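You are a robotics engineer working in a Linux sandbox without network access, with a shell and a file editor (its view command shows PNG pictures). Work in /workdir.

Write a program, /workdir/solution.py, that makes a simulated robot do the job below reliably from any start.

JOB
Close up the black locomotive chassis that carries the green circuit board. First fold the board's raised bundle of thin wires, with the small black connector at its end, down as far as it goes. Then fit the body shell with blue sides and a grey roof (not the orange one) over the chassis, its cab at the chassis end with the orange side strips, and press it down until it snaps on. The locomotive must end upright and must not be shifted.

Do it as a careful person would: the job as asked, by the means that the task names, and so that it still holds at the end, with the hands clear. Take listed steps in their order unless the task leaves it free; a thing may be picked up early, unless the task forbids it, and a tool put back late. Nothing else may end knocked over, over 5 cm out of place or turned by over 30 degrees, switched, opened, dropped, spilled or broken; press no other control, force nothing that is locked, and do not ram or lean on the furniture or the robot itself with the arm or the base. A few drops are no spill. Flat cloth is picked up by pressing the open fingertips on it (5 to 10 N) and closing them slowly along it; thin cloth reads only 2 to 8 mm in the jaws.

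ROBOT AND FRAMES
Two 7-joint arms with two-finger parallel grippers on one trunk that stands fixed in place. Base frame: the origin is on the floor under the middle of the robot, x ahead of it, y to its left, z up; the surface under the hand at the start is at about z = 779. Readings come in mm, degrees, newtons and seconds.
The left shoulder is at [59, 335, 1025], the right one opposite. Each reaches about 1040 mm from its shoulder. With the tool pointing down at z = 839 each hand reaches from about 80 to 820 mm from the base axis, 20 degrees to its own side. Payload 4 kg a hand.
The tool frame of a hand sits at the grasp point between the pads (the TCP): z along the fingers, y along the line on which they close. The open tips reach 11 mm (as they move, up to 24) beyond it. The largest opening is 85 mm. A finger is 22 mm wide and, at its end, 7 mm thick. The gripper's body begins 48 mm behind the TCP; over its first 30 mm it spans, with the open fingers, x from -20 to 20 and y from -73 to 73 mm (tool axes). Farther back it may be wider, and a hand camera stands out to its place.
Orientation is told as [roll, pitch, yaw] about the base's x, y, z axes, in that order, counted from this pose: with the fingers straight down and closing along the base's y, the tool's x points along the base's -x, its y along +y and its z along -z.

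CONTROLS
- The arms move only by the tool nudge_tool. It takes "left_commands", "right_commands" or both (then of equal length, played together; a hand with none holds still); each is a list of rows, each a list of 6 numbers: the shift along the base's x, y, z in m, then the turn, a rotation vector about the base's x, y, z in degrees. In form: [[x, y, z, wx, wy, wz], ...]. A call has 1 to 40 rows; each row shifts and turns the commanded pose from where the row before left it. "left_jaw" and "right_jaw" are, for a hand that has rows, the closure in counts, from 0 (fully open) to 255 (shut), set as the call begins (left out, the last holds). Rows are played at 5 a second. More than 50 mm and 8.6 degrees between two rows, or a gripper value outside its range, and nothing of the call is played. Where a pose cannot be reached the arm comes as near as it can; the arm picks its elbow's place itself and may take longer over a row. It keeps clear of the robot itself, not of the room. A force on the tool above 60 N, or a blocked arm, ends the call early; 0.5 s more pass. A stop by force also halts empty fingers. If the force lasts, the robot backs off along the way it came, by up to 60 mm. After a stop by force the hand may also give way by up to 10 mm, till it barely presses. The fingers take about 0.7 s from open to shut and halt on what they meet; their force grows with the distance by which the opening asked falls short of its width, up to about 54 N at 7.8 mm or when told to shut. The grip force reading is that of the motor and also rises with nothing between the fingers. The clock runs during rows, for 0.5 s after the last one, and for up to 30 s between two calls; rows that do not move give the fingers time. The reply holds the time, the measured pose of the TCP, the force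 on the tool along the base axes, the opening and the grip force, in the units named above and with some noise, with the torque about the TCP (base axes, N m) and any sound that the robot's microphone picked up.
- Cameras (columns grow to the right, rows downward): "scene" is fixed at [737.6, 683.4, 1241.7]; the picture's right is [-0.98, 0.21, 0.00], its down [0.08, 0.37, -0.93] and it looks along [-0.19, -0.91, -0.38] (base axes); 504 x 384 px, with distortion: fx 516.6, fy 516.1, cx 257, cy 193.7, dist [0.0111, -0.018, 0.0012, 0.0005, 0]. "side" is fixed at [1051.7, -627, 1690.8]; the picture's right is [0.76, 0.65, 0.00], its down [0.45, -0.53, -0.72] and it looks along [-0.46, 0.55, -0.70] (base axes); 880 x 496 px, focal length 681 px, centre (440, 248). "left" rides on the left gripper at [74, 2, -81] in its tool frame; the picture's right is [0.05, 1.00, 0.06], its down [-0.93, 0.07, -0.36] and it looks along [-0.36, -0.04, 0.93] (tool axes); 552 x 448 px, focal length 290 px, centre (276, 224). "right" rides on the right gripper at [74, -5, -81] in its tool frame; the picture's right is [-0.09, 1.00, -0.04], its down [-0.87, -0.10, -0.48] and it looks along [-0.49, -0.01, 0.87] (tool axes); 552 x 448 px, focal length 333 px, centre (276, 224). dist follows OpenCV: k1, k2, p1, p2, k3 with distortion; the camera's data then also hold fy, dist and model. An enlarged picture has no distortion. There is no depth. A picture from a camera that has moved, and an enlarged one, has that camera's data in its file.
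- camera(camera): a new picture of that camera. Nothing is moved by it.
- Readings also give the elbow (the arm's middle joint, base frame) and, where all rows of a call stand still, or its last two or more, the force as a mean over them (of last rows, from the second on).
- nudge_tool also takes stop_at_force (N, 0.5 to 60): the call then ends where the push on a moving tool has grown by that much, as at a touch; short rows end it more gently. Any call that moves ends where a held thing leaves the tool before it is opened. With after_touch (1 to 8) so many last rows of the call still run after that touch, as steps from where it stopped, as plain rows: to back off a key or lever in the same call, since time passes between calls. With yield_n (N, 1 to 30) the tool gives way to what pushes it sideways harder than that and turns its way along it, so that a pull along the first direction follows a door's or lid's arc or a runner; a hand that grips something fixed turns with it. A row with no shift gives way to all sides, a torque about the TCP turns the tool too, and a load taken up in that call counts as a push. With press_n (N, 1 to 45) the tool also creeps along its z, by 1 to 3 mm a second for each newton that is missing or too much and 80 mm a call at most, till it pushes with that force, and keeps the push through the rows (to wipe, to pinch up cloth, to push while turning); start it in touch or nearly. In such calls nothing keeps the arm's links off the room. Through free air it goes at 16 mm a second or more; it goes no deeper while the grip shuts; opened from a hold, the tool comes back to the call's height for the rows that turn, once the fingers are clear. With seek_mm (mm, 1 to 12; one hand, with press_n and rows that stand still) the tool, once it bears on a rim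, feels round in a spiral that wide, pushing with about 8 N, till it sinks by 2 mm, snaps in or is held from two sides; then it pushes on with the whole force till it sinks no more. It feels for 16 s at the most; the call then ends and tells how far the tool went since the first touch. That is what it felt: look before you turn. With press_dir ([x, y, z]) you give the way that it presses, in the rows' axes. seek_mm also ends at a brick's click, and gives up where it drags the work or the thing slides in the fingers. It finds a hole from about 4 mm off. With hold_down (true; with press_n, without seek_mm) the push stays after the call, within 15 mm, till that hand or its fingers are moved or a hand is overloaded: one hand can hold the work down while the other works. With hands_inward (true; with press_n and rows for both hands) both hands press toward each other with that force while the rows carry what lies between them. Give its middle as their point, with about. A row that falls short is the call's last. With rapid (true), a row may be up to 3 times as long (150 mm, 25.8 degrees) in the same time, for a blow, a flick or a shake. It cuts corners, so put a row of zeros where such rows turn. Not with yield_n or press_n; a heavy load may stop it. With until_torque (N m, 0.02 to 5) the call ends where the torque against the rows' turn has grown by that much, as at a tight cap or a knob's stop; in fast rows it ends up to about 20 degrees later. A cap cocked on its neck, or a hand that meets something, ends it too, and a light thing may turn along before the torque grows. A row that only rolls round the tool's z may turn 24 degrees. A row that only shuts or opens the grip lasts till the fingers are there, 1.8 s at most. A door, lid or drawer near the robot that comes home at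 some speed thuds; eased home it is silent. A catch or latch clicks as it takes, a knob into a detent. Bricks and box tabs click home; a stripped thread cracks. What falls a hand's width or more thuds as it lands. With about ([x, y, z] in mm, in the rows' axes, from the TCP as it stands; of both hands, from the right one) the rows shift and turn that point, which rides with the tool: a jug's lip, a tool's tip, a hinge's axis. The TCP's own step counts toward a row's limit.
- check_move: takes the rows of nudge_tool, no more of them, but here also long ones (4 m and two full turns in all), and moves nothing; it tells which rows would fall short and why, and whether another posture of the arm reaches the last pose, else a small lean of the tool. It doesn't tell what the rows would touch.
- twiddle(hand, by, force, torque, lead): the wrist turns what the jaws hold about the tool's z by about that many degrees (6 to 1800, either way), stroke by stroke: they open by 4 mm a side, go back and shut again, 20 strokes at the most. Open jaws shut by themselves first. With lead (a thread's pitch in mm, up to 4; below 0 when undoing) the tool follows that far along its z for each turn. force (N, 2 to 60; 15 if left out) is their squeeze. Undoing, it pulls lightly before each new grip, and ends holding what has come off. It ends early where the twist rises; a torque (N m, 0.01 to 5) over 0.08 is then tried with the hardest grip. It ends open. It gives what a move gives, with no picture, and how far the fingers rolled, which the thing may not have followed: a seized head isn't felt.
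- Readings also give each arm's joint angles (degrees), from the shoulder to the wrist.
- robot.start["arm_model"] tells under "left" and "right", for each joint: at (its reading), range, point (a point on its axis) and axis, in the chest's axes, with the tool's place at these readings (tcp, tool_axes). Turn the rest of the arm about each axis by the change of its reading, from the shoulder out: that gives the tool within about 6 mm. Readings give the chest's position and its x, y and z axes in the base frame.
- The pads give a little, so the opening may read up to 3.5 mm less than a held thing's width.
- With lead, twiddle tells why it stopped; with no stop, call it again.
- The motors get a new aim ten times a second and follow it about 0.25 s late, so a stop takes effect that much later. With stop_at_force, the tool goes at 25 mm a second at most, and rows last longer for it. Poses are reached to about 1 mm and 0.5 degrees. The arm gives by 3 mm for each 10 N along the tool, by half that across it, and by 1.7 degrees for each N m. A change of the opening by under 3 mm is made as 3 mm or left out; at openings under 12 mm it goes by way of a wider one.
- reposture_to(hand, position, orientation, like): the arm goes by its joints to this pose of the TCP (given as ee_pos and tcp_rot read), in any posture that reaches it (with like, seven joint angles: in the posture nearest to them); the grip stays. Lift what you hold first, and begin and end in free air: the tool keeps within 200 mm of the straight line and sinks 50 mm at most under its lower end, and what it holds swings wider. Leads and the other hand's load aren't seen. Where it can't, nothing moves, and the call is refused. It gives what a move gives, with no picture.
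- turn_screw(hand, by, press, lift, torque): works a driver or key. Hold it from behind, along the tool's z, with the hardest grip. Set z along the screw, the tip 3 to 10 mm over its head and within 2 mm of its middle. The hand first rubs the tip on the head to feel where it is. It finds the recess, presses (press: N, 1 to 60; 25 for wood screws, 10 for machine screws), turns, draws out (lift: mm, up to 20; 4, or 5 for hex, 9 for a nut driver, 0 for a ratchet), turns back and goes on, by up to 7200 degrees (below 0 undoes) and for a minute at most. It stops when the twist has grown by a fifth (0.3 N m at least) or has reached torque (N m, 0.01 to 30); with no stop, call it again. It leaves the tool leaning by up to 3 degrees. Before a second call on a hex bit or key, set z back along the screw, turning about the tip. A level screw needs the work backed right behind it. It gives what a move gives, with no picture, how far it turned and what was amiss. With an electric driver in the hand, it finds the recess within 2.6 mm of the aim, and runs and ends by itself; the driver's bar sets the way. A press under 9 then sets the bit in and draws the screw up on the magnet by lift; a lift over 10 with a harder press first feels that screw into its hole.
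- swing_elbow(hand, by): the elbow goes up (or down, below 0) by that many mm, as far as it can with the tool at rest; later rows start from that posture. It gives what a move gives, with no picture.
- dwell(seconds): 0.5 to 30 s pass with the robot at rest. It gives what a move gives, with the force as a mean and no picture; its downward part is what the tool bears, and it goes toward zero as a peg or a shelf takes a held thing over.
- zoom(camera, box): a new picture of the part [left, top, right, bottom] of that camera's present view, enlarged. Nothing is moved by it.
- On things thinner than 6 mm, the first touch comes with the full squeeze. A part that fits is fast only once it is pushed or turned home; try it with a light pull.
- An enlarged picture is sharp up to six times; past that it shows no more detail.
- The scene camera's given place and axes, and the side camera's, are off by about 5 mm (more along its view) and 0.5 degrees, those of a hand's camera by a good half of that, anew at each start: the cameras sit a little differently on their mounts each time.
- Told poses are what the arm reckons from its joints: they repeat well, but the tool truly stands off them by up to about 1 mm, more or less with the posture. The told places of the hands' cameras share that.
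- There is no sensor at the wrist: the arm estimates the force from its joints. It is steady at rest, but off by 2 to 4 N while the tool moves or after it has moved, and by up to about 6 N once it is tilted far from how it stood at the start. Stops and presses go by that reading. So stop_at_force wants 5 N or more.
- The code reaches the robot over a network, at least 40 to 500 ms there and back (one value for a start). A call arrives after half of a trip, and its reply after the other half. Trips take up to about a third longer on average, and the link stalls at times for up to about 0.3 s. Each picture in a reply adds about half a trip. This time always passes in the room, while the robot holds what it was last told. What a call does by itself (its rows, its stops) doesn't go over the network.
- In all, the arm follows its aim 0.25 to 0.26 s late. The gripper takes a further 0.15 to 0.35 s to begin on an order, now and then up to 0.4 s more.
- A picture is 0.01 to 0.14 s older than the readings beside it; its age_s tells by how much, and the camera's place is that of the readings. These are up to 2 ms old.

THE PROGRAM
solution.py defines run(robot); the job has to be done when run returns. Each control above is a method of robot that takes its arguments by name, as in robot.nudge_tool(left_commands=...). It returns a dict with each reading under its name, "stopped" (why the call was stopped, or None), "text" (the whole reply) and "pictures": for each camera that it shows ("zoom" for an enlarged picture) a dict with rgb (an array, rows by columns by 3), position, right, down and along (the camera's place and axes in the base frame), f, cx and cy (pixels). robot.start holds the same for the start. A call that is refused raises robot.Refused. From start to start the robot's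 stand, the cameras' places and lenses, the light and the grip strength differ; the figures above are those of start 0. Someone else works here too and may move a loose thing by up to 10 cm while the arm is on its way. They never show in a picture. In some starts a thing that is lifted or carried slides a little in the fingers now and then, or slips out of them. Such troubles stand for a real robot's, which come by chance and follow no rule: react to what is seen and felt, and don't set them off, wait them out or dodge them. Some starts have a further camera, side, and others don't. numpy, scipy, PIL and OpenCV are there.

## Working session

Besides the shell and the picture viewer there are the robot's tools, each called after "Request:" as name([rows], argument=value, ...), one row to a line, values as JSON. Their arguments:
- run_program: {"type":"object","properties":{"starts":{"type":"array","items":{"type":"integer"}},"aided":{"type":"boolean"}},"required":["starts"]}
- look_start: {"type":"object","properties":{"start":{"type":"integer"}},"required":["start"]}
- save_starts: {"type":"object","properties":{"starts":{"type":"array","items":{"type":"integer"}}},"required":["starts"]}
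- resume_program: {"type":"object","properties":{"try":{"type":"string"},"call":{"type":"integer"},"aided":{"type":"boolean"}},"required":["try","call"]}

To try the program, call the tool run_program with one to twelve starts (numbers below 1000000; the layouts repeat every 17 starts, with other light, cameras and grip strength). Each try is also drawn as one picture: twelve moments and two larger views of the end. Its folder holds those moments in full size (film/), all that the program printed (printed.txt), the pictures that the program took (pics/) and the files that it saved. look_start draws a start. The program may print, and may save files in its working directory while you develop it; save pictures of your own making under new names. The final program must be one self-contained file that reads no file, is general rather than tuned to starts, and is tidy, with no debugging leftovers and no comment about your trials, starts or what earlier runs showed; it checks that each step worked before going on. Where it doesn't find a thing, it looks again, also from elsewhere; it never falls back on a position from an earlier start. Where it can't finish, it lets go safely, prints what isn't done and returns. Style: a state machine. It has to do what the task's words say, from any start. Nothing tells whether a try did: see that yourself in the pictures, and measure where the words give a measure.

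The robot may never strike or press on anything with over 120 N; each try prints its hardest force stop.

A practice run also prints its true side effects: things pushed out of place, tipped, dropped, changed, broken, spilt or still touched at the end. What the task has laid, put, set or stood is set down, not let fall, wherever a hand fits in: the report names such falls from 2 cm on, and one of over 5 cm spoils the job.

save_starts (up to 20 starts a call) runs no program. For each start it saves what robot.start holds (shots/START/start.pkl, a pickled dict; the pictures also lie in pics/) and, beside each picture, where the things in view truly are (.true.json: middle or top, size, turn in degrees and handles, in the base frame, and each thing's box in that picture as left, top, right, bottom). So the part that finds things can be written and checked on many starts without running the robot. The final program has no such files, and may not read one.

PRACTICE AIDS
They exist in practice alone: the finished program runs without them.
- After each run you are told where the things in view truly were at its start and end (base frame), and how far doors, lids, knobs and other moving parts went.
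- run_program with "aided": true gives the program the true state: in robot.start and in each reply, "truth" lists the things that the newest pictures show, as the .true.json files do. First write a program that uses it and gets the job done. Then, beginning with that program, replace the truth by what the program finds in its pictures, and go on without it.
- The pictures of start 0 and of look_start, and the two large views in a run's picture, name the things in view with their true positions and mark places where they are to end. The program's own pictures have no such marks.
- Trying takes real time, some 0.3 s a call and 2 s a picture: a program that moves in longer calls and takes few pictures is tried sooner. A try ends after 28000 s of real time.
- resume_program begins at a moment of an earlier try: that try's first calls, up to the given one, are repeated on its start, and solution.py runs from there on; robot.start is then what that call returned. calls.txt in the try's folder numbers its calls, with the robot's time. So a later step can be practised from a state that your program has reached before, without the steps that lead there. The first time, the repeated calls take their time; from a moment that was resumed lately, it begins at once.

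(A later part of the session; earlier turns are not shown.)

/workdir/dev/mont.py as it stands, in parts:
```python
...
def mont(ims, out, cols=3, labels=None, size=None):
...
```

View /workdir/dev/m.png

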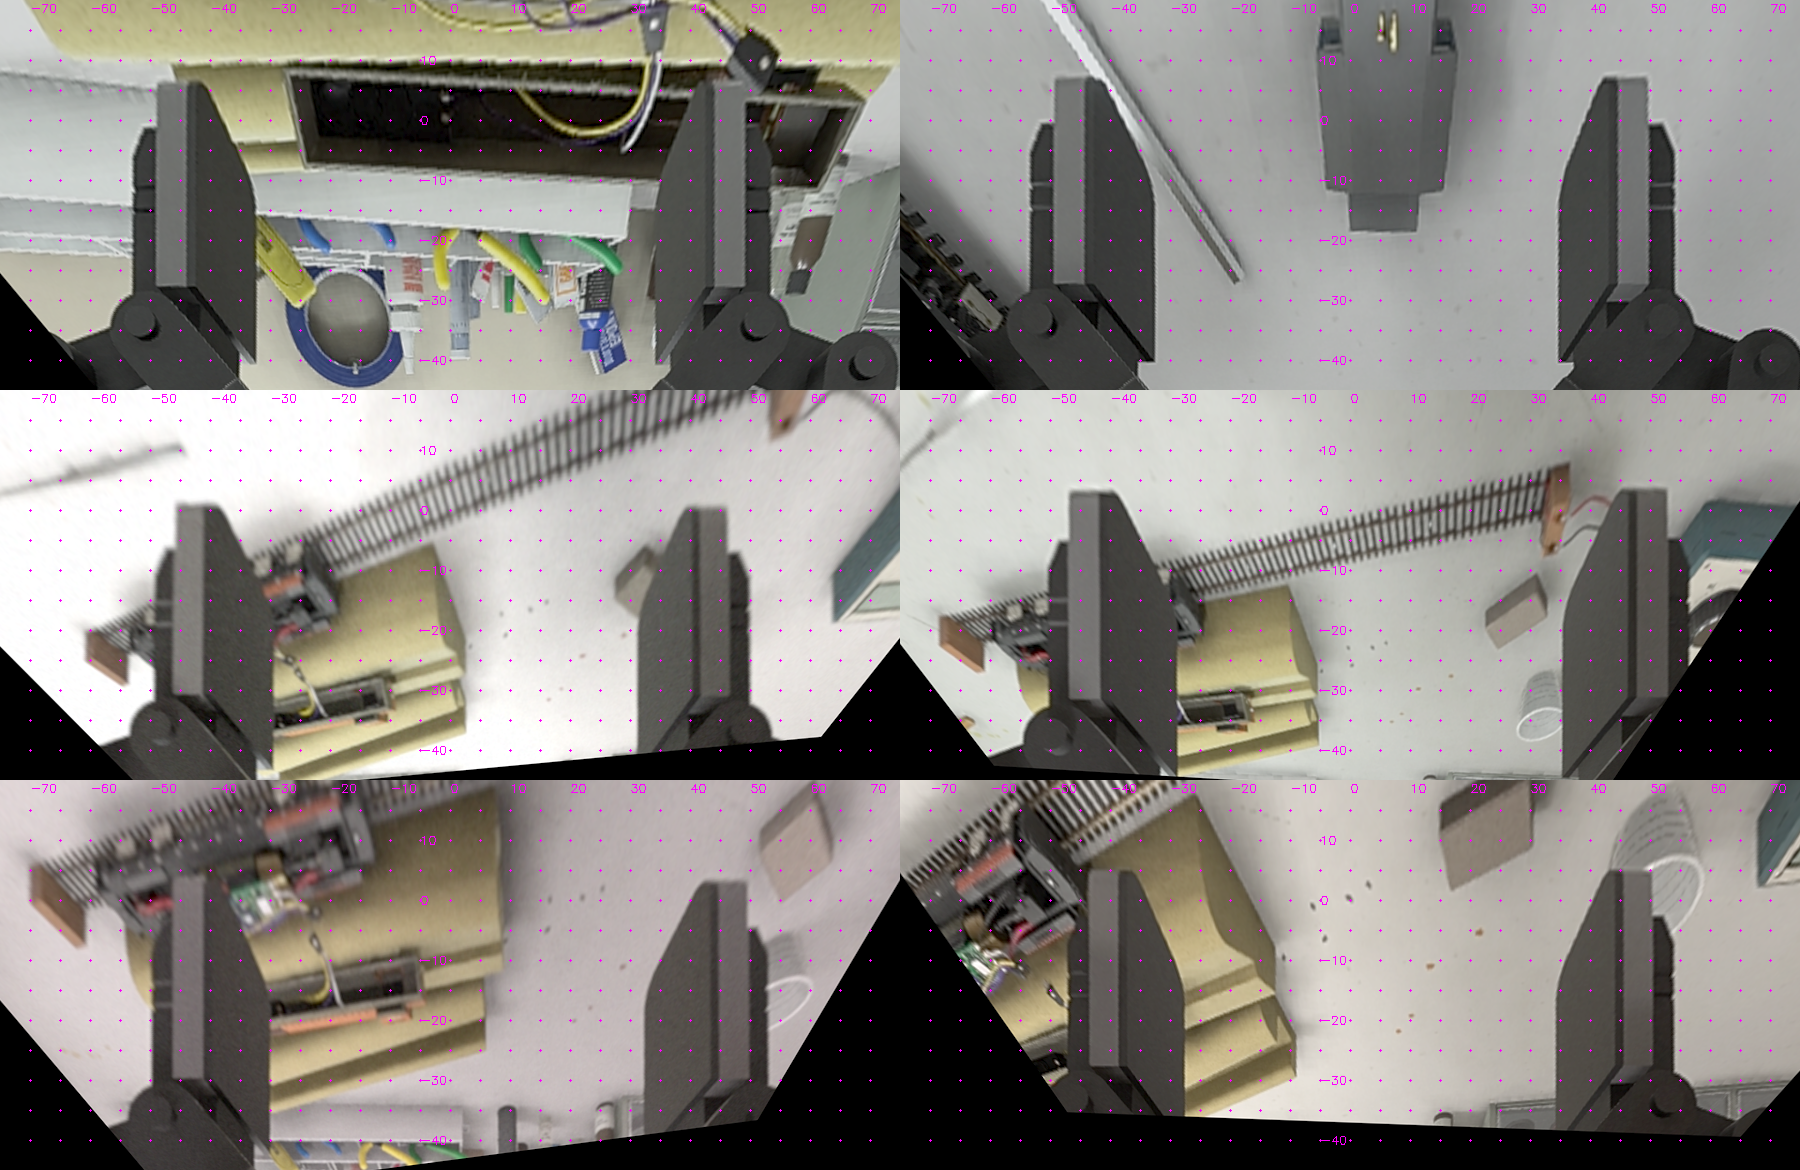

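```bash
cd /workdir; ls -la . dev runs; cat dev/lib_head.py; cat dev/common.py; cat dev/mont.py
```

```text
.:
total 36
drwxr-xr-x  7 agent agent 4096 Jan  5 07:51 .
drwxr-xr-x 22 root  root  4096 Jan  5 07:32 ..
drwxr-xr-x  2 agent agent 4096 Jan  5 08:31 dev
drwxr-xr-x  2 agent agent 4096 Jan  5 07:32 pics
drwxr-xr-x  8 agent agent 4096 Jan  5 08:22 runs
drwxr-xr-x 39 agent agent 4096 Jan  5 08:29 shots
-rw-r--r--  1 agent agent 5428 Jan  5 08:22 solution.py
drwxr-xr-x  3 agent agent 4096 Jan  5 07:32 start0

dev:
total 5584
drwxr-xr-x 2 agent agent    4096 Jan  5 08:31 .
drwxr-xr-x 7 agent agent    4096 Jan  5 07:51 ..
-rw-r--r-- 1 agent agent    1876 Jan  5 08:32 calib.py
-rw-r--r-- 1 agent agent     315 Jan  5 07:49 common.py
-rw-r--r-- 1 agent agent     176 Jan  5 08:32 he3.npy
-rw-r--r-- 1 agent agent    4038 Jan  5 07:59 lib_head.py
-rw-r--r-- 1 agent agent 2466288 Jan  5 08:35 m.png
-rw-r--r-- 1 agent agent 3211367 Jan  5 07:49 m_scene.png
-rw-r--r-- 1 agent agent     884 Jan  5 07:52 mont.py
-rw-r--r-- 1 agent agent    1807 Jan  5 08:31 ortho.py

runs:
total 32
drwxr-xr-x 8 agent agent 4096 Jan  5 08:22 .
drwxr-xr-x 7 agent agent 4096 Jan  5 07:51 ..
drwxr-xr-x 4 agent agent 4096 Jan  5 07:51 002_start1
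drwxr-xr-x 4 agent agent 4096 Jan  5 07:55 003_start1
drwxr-xr-x 4 agent agent 4096 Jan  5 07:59 004_start1
drwxr-xr-x 4 agent agent 4096 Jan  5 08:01 005_start1
drwxr-xr-x 4 agent agent 4096 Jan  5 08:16 006_start1
drwxr-xr-x 4 agent agent 4096 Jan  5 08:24 007_start3
import pickle, time
import numpy as np
from scipy.spatial.transform import Rotation as Rot

R0 = np.diag([-1.0, 1.0, -1.0])
def rot_of(rpy): return Rot.from_euler('xyz', rpy, degrees=True).as_matrix() @ R0
def Rz(a): return Rot.from_euler('z', a, degrees=True).as_matrix()
class Bot:
    def __init__(s, robot):
        s.r = robot; s.last = robot.start; s.truth = {}; s.note(robot.start); s.shots = []; s.quiet = False
        s.cmd = {h: s.pose(h) for h in ('left', 'right')}
    def note(s, rep):
        if 'left_ee_pos' in rep: s.last = rep
        for t in rep.get('truth', []) if isinstance(rep.get('truth', []), list) else rep['truth'].get('things', []):
            s.truth[t['name']] = t
        return rep
    def pose(s, h): return np.array(s.last[h + '_ee_pos'], float), rot_of(s.last[h + '_tcp_rot'])
    def rows(s, h, p, R, step=40, astep=8):
        p0, Ra = s.cmd[h]
        d = np.array(p, float) - p0; w = Rot.from_matrix(R @ Ra.T).as_rotvec(degrees=True)
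        n = int(max(1, np.ceil(np.linalg.norm(d) / step), np.ceil(np.linalg.norm(w) / astep)))
        return [[*(d / n / 1000), *(w / n)] for _ in range(n)]
    def go(s, h, p, R=None, jaw=None, step=40, astep=8, **kw):
        if R is None: R = s.cmd[h][1]
        rows = [[float(v) for v in r] for r in s.rows(h, p, R, step, astep)]
        for i in range(0, len(rows), 40):
            a = {h + '_commands': rows[i:i + 40]}
            if jaw is not None: a[h + '_jaw'] = jaw
            rep = s.note(s.r.nudge_tool(**a, **kw))
            if rep['stopped']: print('STOP', rep['stopped']); break
        s.cmd[h] = s.pose(h) if rep['stopped'] else (np.array(p, float), R)
        for l in rep['text'].splitlines():
            if not l.startswith(('left_', 'right_', 'time', 'chest', 'left joints', 'right joints')): print('   !!', l)
        if s.quiet: return rep
        print('go', h, np.round(p, 1), '->', rep[h + '_ee_pos'], rep[h + '_tcp_rot'], 'F', rep[h + '_force'], 'w', rep[h + '_width'], 't', rep['time'], list(rep.get('pictures', {})))
        return rep
    def cam(s, c, tag=''):
        rep = s.note(s.r.camera(camera=c)); p = rep['pictures'][c]; s.keep(tag, c, p); return p
    def zoom(s, c, box, tag=''):
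        rep = s.note(s.r.zoom(camera=c, box=[int(round(v)) for v in box])); p = rep['pictures']['zoom']; s.keep(tag, c + '_zoom', p); return p
    def keep(s, tag, c, p):
        s.shots.append(dict(tag=tag, cam=c, pic=p, truth=dict(s.truth), read={k: v for k, v in s.last.items() if k not in ('pictures', 'truth', 'text')}))
    def save(s, name='shots.pkl'): pickle.dump(s.shots, open(name, 'wb'))
def project(p, X):
    d = np.asarray(X, float) - p['position']
    z = d @ p['along']
    return np.stack([p['cx'] + p['f'] * (d @ p['right']) / z, p['cy'] + p['f'] * (d @ p['down']) / z], -1)
def box_at(p, X, w):
    u, v = project(p, X); H, W = p['rgb'].shape[:2]; h = w * H / W
    u = np.clip(u, w / 2, W - w / 2); v = np.clip(v, h / 2, H - h / 2)
    return [u - w / 2, v - h / 2, u + w / 2, v + h / 2]
MODEL = {('locomotive chassis','centre'):(0,0,0),('harness socket','pivot'):(59.01,-1.96,34.87),('front truck','centre'):(69.6,0,-12.73),('front truck','pivot'):(66.83,0,-9.73),
 ('sound decoder','centre'):(2.81,0,19.93),('motor flywheel','centre'):(5.1,0,4.57),('motor flywheel','pivot'):(1.05,0,4.57),('wire harness','pivot'):(41.58,-2.0,27.56),
 ('rear coupler','pivot'):(-98.65,0,-12.17),('rear coupler','centre'):(-106.7,0,-12.17),('rear truck','pivot'):(-61.5,0,-9.7),('rear truck','centre'):(-64.05,0,-13.1)}
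def true_chassis(truth):
    a = np.array([v for (k, f), v in MODEL.items() if k in truth], float); w = np.array([truth[k][f] for (k, f) in MODEL if k in truth], float)
    yaw0 = truth['locomotive chassis']['yaw'] + 180
    da, dw = a - a.mean(0), w - w.mean(0)
    yaw = np.degrees(np.arctan2((da[:, 0] * dw[:, 1] - da[:, 1] * dw[:, 0]).sum(), (da[:, :2] * dw[:, :2]).sum()))
    w1 = (da[:, :2] ** 2).sum() / 57.3 ** 2
    yaw = (yaw * w1 + yaw0) / (w1 + 1)
    return w.mean(0) - Rz(yaw) @ a.mean(0), yaw
import pickle, json, glob, os, numpy as np
def truth(n):
    out={}
    for f in glob.glob(f'/workdir/shots/{n}/pics/*.true.json'):
        for t in json.load(open(f))['things']:
            out.setdefault(t['name'],t)
    return out
def start(n):
    return pickle.load(open(f'/workdir/shots/{n}/start.pkl','rb'))
import sys, pickle
from PIL import Image, ImageDraw
def mont(ims, out, cols=3, labels=None, size=None):
    ims=[Image.fromarray(i) if not isinstance(i,Image.Image) else i for i in ims]
    if size: ims=[i.resize(size) for i in ims]
    w=max(i.width for i in ims); h=max(i.height for i in ims)
    rows=(len(ims)+cols-1)//cols
    W=Image.new('RGB',(w*cols,h*rows))
    d=ImageDraw.Draw(W)
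    for k,i in enumerate(ims):
        W.paste(i,(w*(k%cols),h*(k//cols)))
        if labels: d.text((w*(k%cols)+3,h*(k//cols)+3),str(labels[k]),fill=(255,0,0))
    W.save(out)
if __name__=='__main__':
    s=pickle.load(open(sys.argv[1]+'/shots.pkl','rb'))
    idx=eval(sys.argv[2]) if len(sys.argv)>2 else range(len(s))
    cols=int(sys.argv[3]) if len(sys.argv)>3 else 3
    mont([s[i]['pic']['rgb'] for i in idx],'/workdir/dev/m.png',cols,[f"{i} {s[i]['tag']} {s[i]['cam']}" for i in idx])
```

```bash
cd /workdir; cat solution.py | tail -n +80; cat dev/calib.py; cat dev/ortho.py
```

```text
    view(C, A, -50, -30, 200, 'ch')
    view(C, A, 0, 25, 200, 'ch', (20, 0, 0))
    view(C, A, 0, 25, 200, 'ch', (20, 70, 0))
    view(C, A, 0, 35, 210, 'ch', (20, -70, 0))
    view(C, A, 0, 0, 210, 'ch', (20, 40, 0))
    view(S, B, 0, 0, 200, 'sh', (-20, 50, 0))
    view(S, B, 0, 25, 190, 'sh', (20, 0, 0))
    view(S, B, 0, 25, 190, 'sh', (20, -80, 0))
    view(S, B, 0, 50, 200, 'sh', (20, -30, 0))
    view(S, B, -50, -10, 200, 'sh')
    view(S, B, -90, 0, 200, 'sh')
    view(S, B, -90, -30, 200, 'sh')
    b.save()
import sys; sys.path.insert(0,'/workdir/dev')
import pickle, numpy as np, cv2
from scipy.optimize import least_squares
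from lib_head import *
s=pickle.load(open('/workdir/runs/007_start3/shots.pkl','rb'))
sift=cv2.SIFT_create(contrastThreshold=0.02)
F=[]
for i,x in enumerate(s):
    if 'zoom' not in x['cam']: continue
    p=x['pic']; g=cv2.cvtColor(p['rgb'],cv2.COLOR_RGB2GRAY)
    k,d=sift.detectAndCompute(g,None)
    if d is None or len(k)<3: continue
    uv=np.array([a.pt for a in k])+0.25
    r=np.c_[(uv[:,0]-p['cx'])/p['f'],(uv[:,1]-p['cy'])/p['f'],np.ones(len(uv))]
    r/=np.linalg.norm(r,axis=1)[:,None]
    F.append((i//4,np.stack([p['right'],p['down'],p['along']],1),p['position'],r,d,x['tag']))
M=[]
bf=cv2.BFMatcher()
for a in range(len(F)):
    for b in range(a):
        if F[a][0]==F[b][0] or F[a][5]!=F[b][5]: continue
        for m,n in bf.knnMatch(F[a][4],F[b][4],k=2):
            if m.distance<0.7*n.distance: M.append((F[a][1],F[a][2],F[a][3][m.queryIdx],F[b][1],F[b][2],F[b][3][m.trainIdx]))
Ra,Pa,ra,Rb,Pb,rb=[np.array(v) for v in zip(*M)]
def res(x):
    dR=Rot.from_rotvec(x[3:],degrees=True).as_matrix()
    oa=Pa+Ra@x[:3]; ob=Pb+Rb@x[:3]
    da=np.einsum('nij,nj->ni',Ra@dR,ra); db=np.einsum('nij,nj->ni',Rb@dR,rb)
    n=np.cross(da,db); n/=np.linalg.norm(n,axis=1)[:,None]
    return ((oa-ob)*n).sum(1)

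x=np.zeros(6)
print(np.histogram(abs(res(x)),[0,.3,.6,1,2,3,5,10,100])[0])
for sc in (2,1,0.5,0.3,0.15,0.1):
    for it in range(5):
        r=res(x); J=np.stack([(res(x+1e-3*e)-r)/1e-3 for e in np.eye(6)],1)
        w=np.clip(1-(r/(3*sc))**2,0,1)**2/sc**2
        Pr=np.diag(1/np.array([2,2,2,.3,.3,.3])**2)
        H=J.T@(J*w[:,None])+Pr
        x=x-np.linalg.solve(H,J.T@(w*r)+Pr@x)
    print(len(M),x.round(3),(abs(res(x))<0.3).sum(),(abs(res(x))<0.1).sum())
print(np.sqrt(np.diag(np.linalg.inv(H))))
np.save('/workdir/dev/he3.npy',x)
import sys; sys.path.insert(0,'/workdir/dev')
import pickle, numpy as np, cv2
from lib_head import *
s=pickle.load(open('/workdir/runs/007_start3/shots.pkl','rb'))
he=np.load('/workdir/dev/he3.npy')
C,yaw=true_chassis(s[-1]['truth']); A=Rz(yaw)
sh=s[-1]['truth']['blue spare shell']; S=np.array(sh['centre']); S[2]=C[2]-39.75; B=Rz(sh['yaw']+180)
def fix(p):
    R=np.stack([p['right'],p['down'],p['along']],1); R2=R@Rot.from_rotvec(he[3:],degrees=True).as_matrix()
    return dict(p,position=p['position']+R@he[:3],right=R2[:,0],down=R2[:,1],along=R2[:,2],cx=p['cx']-.5,cy=p['cy']-.5)
def ortho(view,O,M,axis,val,vr,k=9,xr=(-108,108),gain=1.0):
    xs=np.arange(xr[0],xr[1],1/k); vs=np.arange(vr[1],vr[0],-1/k)
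    X,V=np.meshgrid(xs,vs); P=np.stack([X,V,np.full_like(X,val)] if axis=='z' else [X,np.full_like(X,val),V],-1)@M.T+O
    out=np.zeros(X.shape+(3,),np.uint8)
    for i in range(view*4,view*4+4):
        p=fix(s[i]['pic']); uv=project(p,P).astype(np.float32)
        im=cv2.remap(p['rgb'],uv[...,0],uv[...,1],cv2.INTER_CUBIC)
        ok=(uv[...,0]>1)&(uv[...,0]<550)&(uv[...,1]>1)&(uv[...,1]<446); out[ok]=im[ok]
    out=(255*(out/255.)**(1/gain)).astype(np.uint8)
    for x in range(int(np.ceil(xr[0]/5))*5,xr[1],5):
        u=int(round((x-xr[0])*k)); cv2.line(out,(u,0),(u,12 if x%10==0 else 6),(255,0,255),1)
        if x%10==0: cv2.putText(out,str(x),(u+2,22),0,0.4,(255,0,255),1)
        for v in range(int(np.ceil(vr[0]/5))*5,vr[1],5): cv2.circle(out,(u,int(round((vr[1]-v)*k))),1,(255,0,255),-1)
    for v in range(int(np.ceil(vr[0]/5))*5,vr[1],5): cv2.putText(out,str(v),(2,int((vr[1]-v)*k)+4),0,0.4,(255,0,255),1)
    cv2.putText(out,f'view {view} {axis}={val}',(40,out.shape[0]-6),0,0.5,(255,0,0),1)
    return out
def save(l): cv2.imwrite('/workdir/dev/m.png',np.vstack(l)[...,::-1])
```

```bash
cd /workdir; python3 dev/mont.py runs/007_start3 "[0,4,8,12,16,20,24,28,32,36,40,44]" 4; sed -n 60,80p solution.py; python3 - <<E
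import pickle
for r in ['002_start1','003_start1','004_start1','005_start1','006_start1']:
    try:
        s=pickle.load(open(f'runs/{r}/shots.pkl','rb')); print(r,[(i,x['tag'],x['cam']) for i,x in enumerate(s)])
    except Exception as e: print(r,e)
E
```

```text
    w1 = (da[:, :2] ** 2).sum() / 57.3 ** 2
    yaw = (yaw * w1 + yaw0) / (w1 + 1)
    return w.mean(0) - Rz(yaw) @ a.mean(0), yaw
def run(robot):
    b = Bot(robot)
    C, yaw = true_chassis(b.truth); A = Rz(yaw)
    sh = b.truth['blue spare shell']; S = np.array(sh['centre']); syaw = sh['yaw'] + 180; B = Rz(syaw)
    b.go('right', [330, -420, 1100])
    p = robot.start['pictures']['left']; P, R = b.pose('left')
    cam = R.T @ (p['position'] - P); along = R.T @ p['along']; down = R.T @ p['down']
    def view(O, M, a, lean, dist, tag, off=(0, 0, 0)):
        R = M @ Rz(a) @ rot_of([0, lean, 0])
        b.go('left', O + M @ np.array(off, float) - R @ (cam + dist * along), R)
        b.note(robot.dwell(seconds=0.5))
        p = b.cam('left', tag)
        for x in (-68, 0, 68):
            X = O + M @ [x, 0, 5]
            b.zoom('left', box_at(p, X, min(400, 100 * p['f'] / ((X - p['position']) @ p['along']))), tag)
    view(C, A, -90, -30, 190, 'ch')
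    view(C, A, -90, 0, 210, 'ch')
    view(C, A, -50, -30, 200, 'ch')
002_start1 [(0, 'shell', 'right'), (1, 'shell', 'right_zoom'), (2, 'shell', 'right_zoom'), (3, 'shell', 'right_zoom'), (4, 'chassis', 'right'), (5, 'chassis', 'right_zoom'), (6, 'chassis', 'right_zoom'), (7, 'chassis', 'right_zoom'), (8, 'chassis_side', 'right'), (9, 'chassis_side', 'right_zoom'), (10, 'chassis_side', 'right_zoom'), (11, 'chassis_side', 'right_zoom')]
003_start1 [(0, 'watch', 'right'), (1, 'watch', 'right_zoom'), (2, 'closed', 'left'), (3, 'z68', 'right_zoom'), (4, 'z66', 'right_zoom'), (5, 'z64', 'right_zoom'), (6, 'z62', 'right_zoom'), (7, 'z60', 'right_zoom'), (8, 'z58', 'right_zoom'), (9, 'z56', 'right_zoom'), (10, 'z54', 'right_zoom'), (11, 'z52', 'right_zoom'), (12, 'z50', 'right_zoom'), (13, 'z48', 'right_zoom'), (14, 'z46', 'right_zoom'), (15, 'z44', 'right_zoom'), (16, 'z42', 'right_zoom'), (17, 'z40', 'right_zoom'), (18, 'z38', 'right_zoom'), (19, 'down', 'left'), (20, 'after', 'right_zoom'), (21, 'after', 'left'), (22, 'after', 'left_zoom')]
004_start1 [Errno 2] No such file or directory: 'runs/004_start1/shots.pkl'
005_start1 [(0, '', 'left'), (1, 'above', 'left'), (2, 'grip', 'left'), (3, 'lift', 'left'), (4, 'watch', 'right'), (5, 'hover', 'left'), (6, 'z70', 'right_zoom'), (7, 'z62', 'right_zoom'), (8, 'z58', 'right_zoom'), (9, 'z54', 'right_zoom'), (10, 'z50', 'right_zoom'), (11, 'z46', 'right_zoom'), (12, 'z42', 'right_zoom'), (13, 'z39.5', 'right_zoom'), (14, 'z37', 'right_zoom'), (15, 'z34.5', 'right_zoom'), (16, 'z32', 'right_zoom'), (17, 'z29.5', 'right_zoom'), (18, 'z27', 'right_zoom'), (19, 'z24.5', 'right_zoom'), (20, 'z22', 'right_zoom'), (21, 'down', 'left'), (22, 'after', 'right_zoom'), (23, 'after', 'right_zoom'), (24, 'after', 'right_zoom'), (25, 'after', 'right_zoom'),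 (26, 'after', 'left')]
006_start1 [Errno 2] No such file or directory: 'runs/006_start1/shots.pkl'
```

View /workdir/dev/m.png

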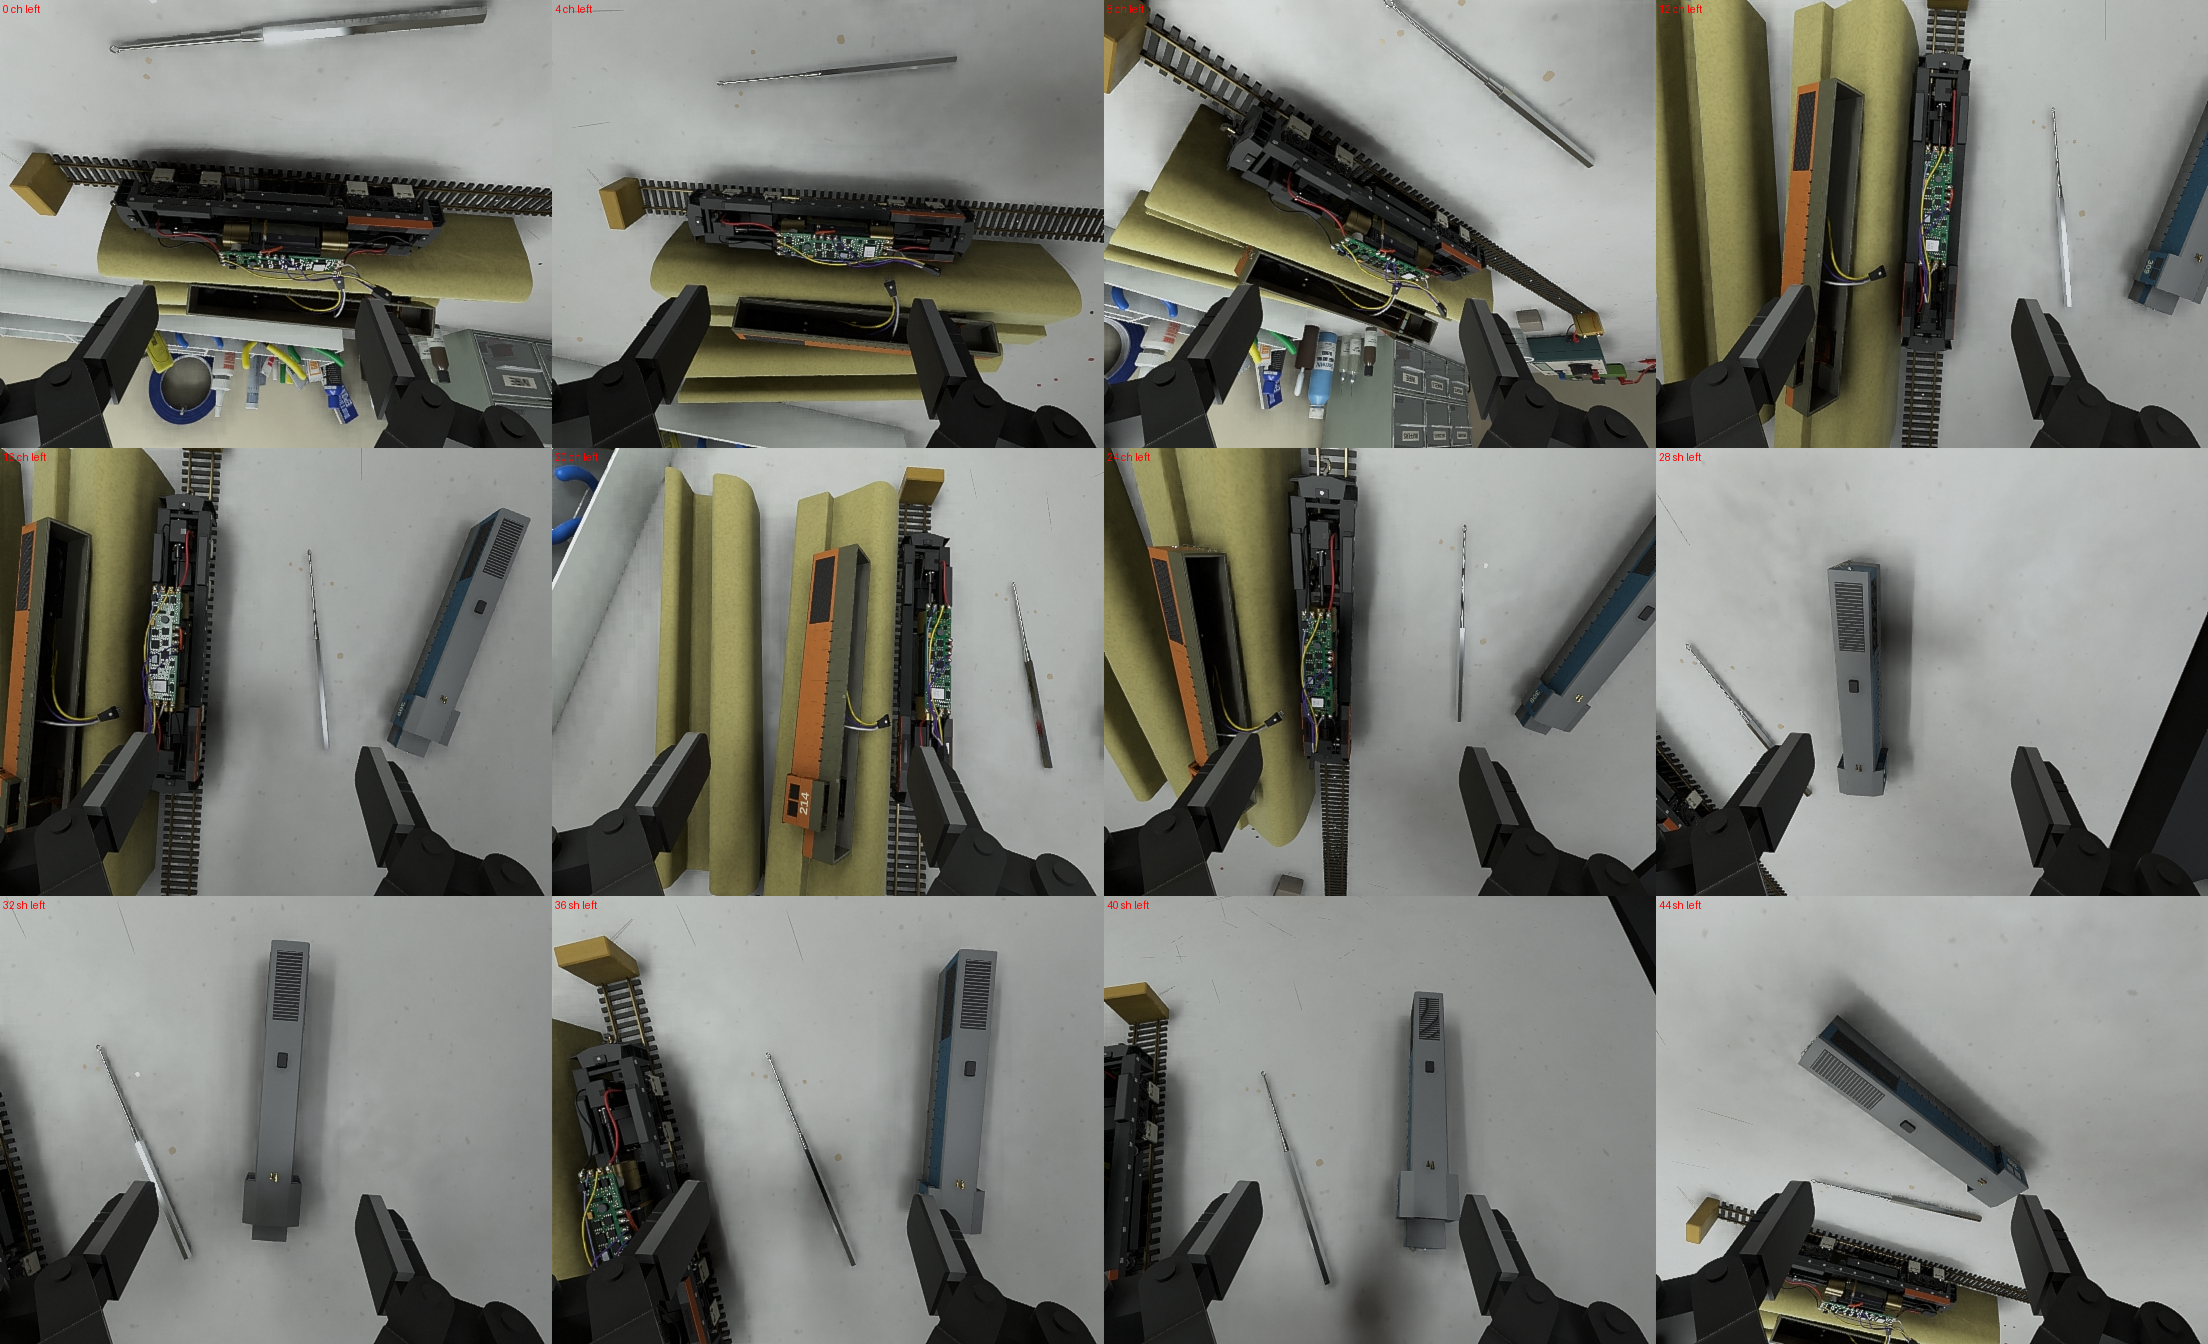

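```bash
cd /workdir; python3 - <<E
import pickle,sys
sys.path.insert(0,'dev')
from mont import mont
a=pickle.load(open('runs/005_start1/shots.pkl','rb')); b=pickle.load(open('runs/007_start3/shots.pkl','rb'))
L=[a[i] for i in (2,3,5,21,8,12,22,26)]+[b[i] for i in (1,2,3,18)]
mont([x['pic']['rgb'] for x in L],'dev/m.png',4,[x['tag'] for x in L])
E
```

```text
(no output)
```

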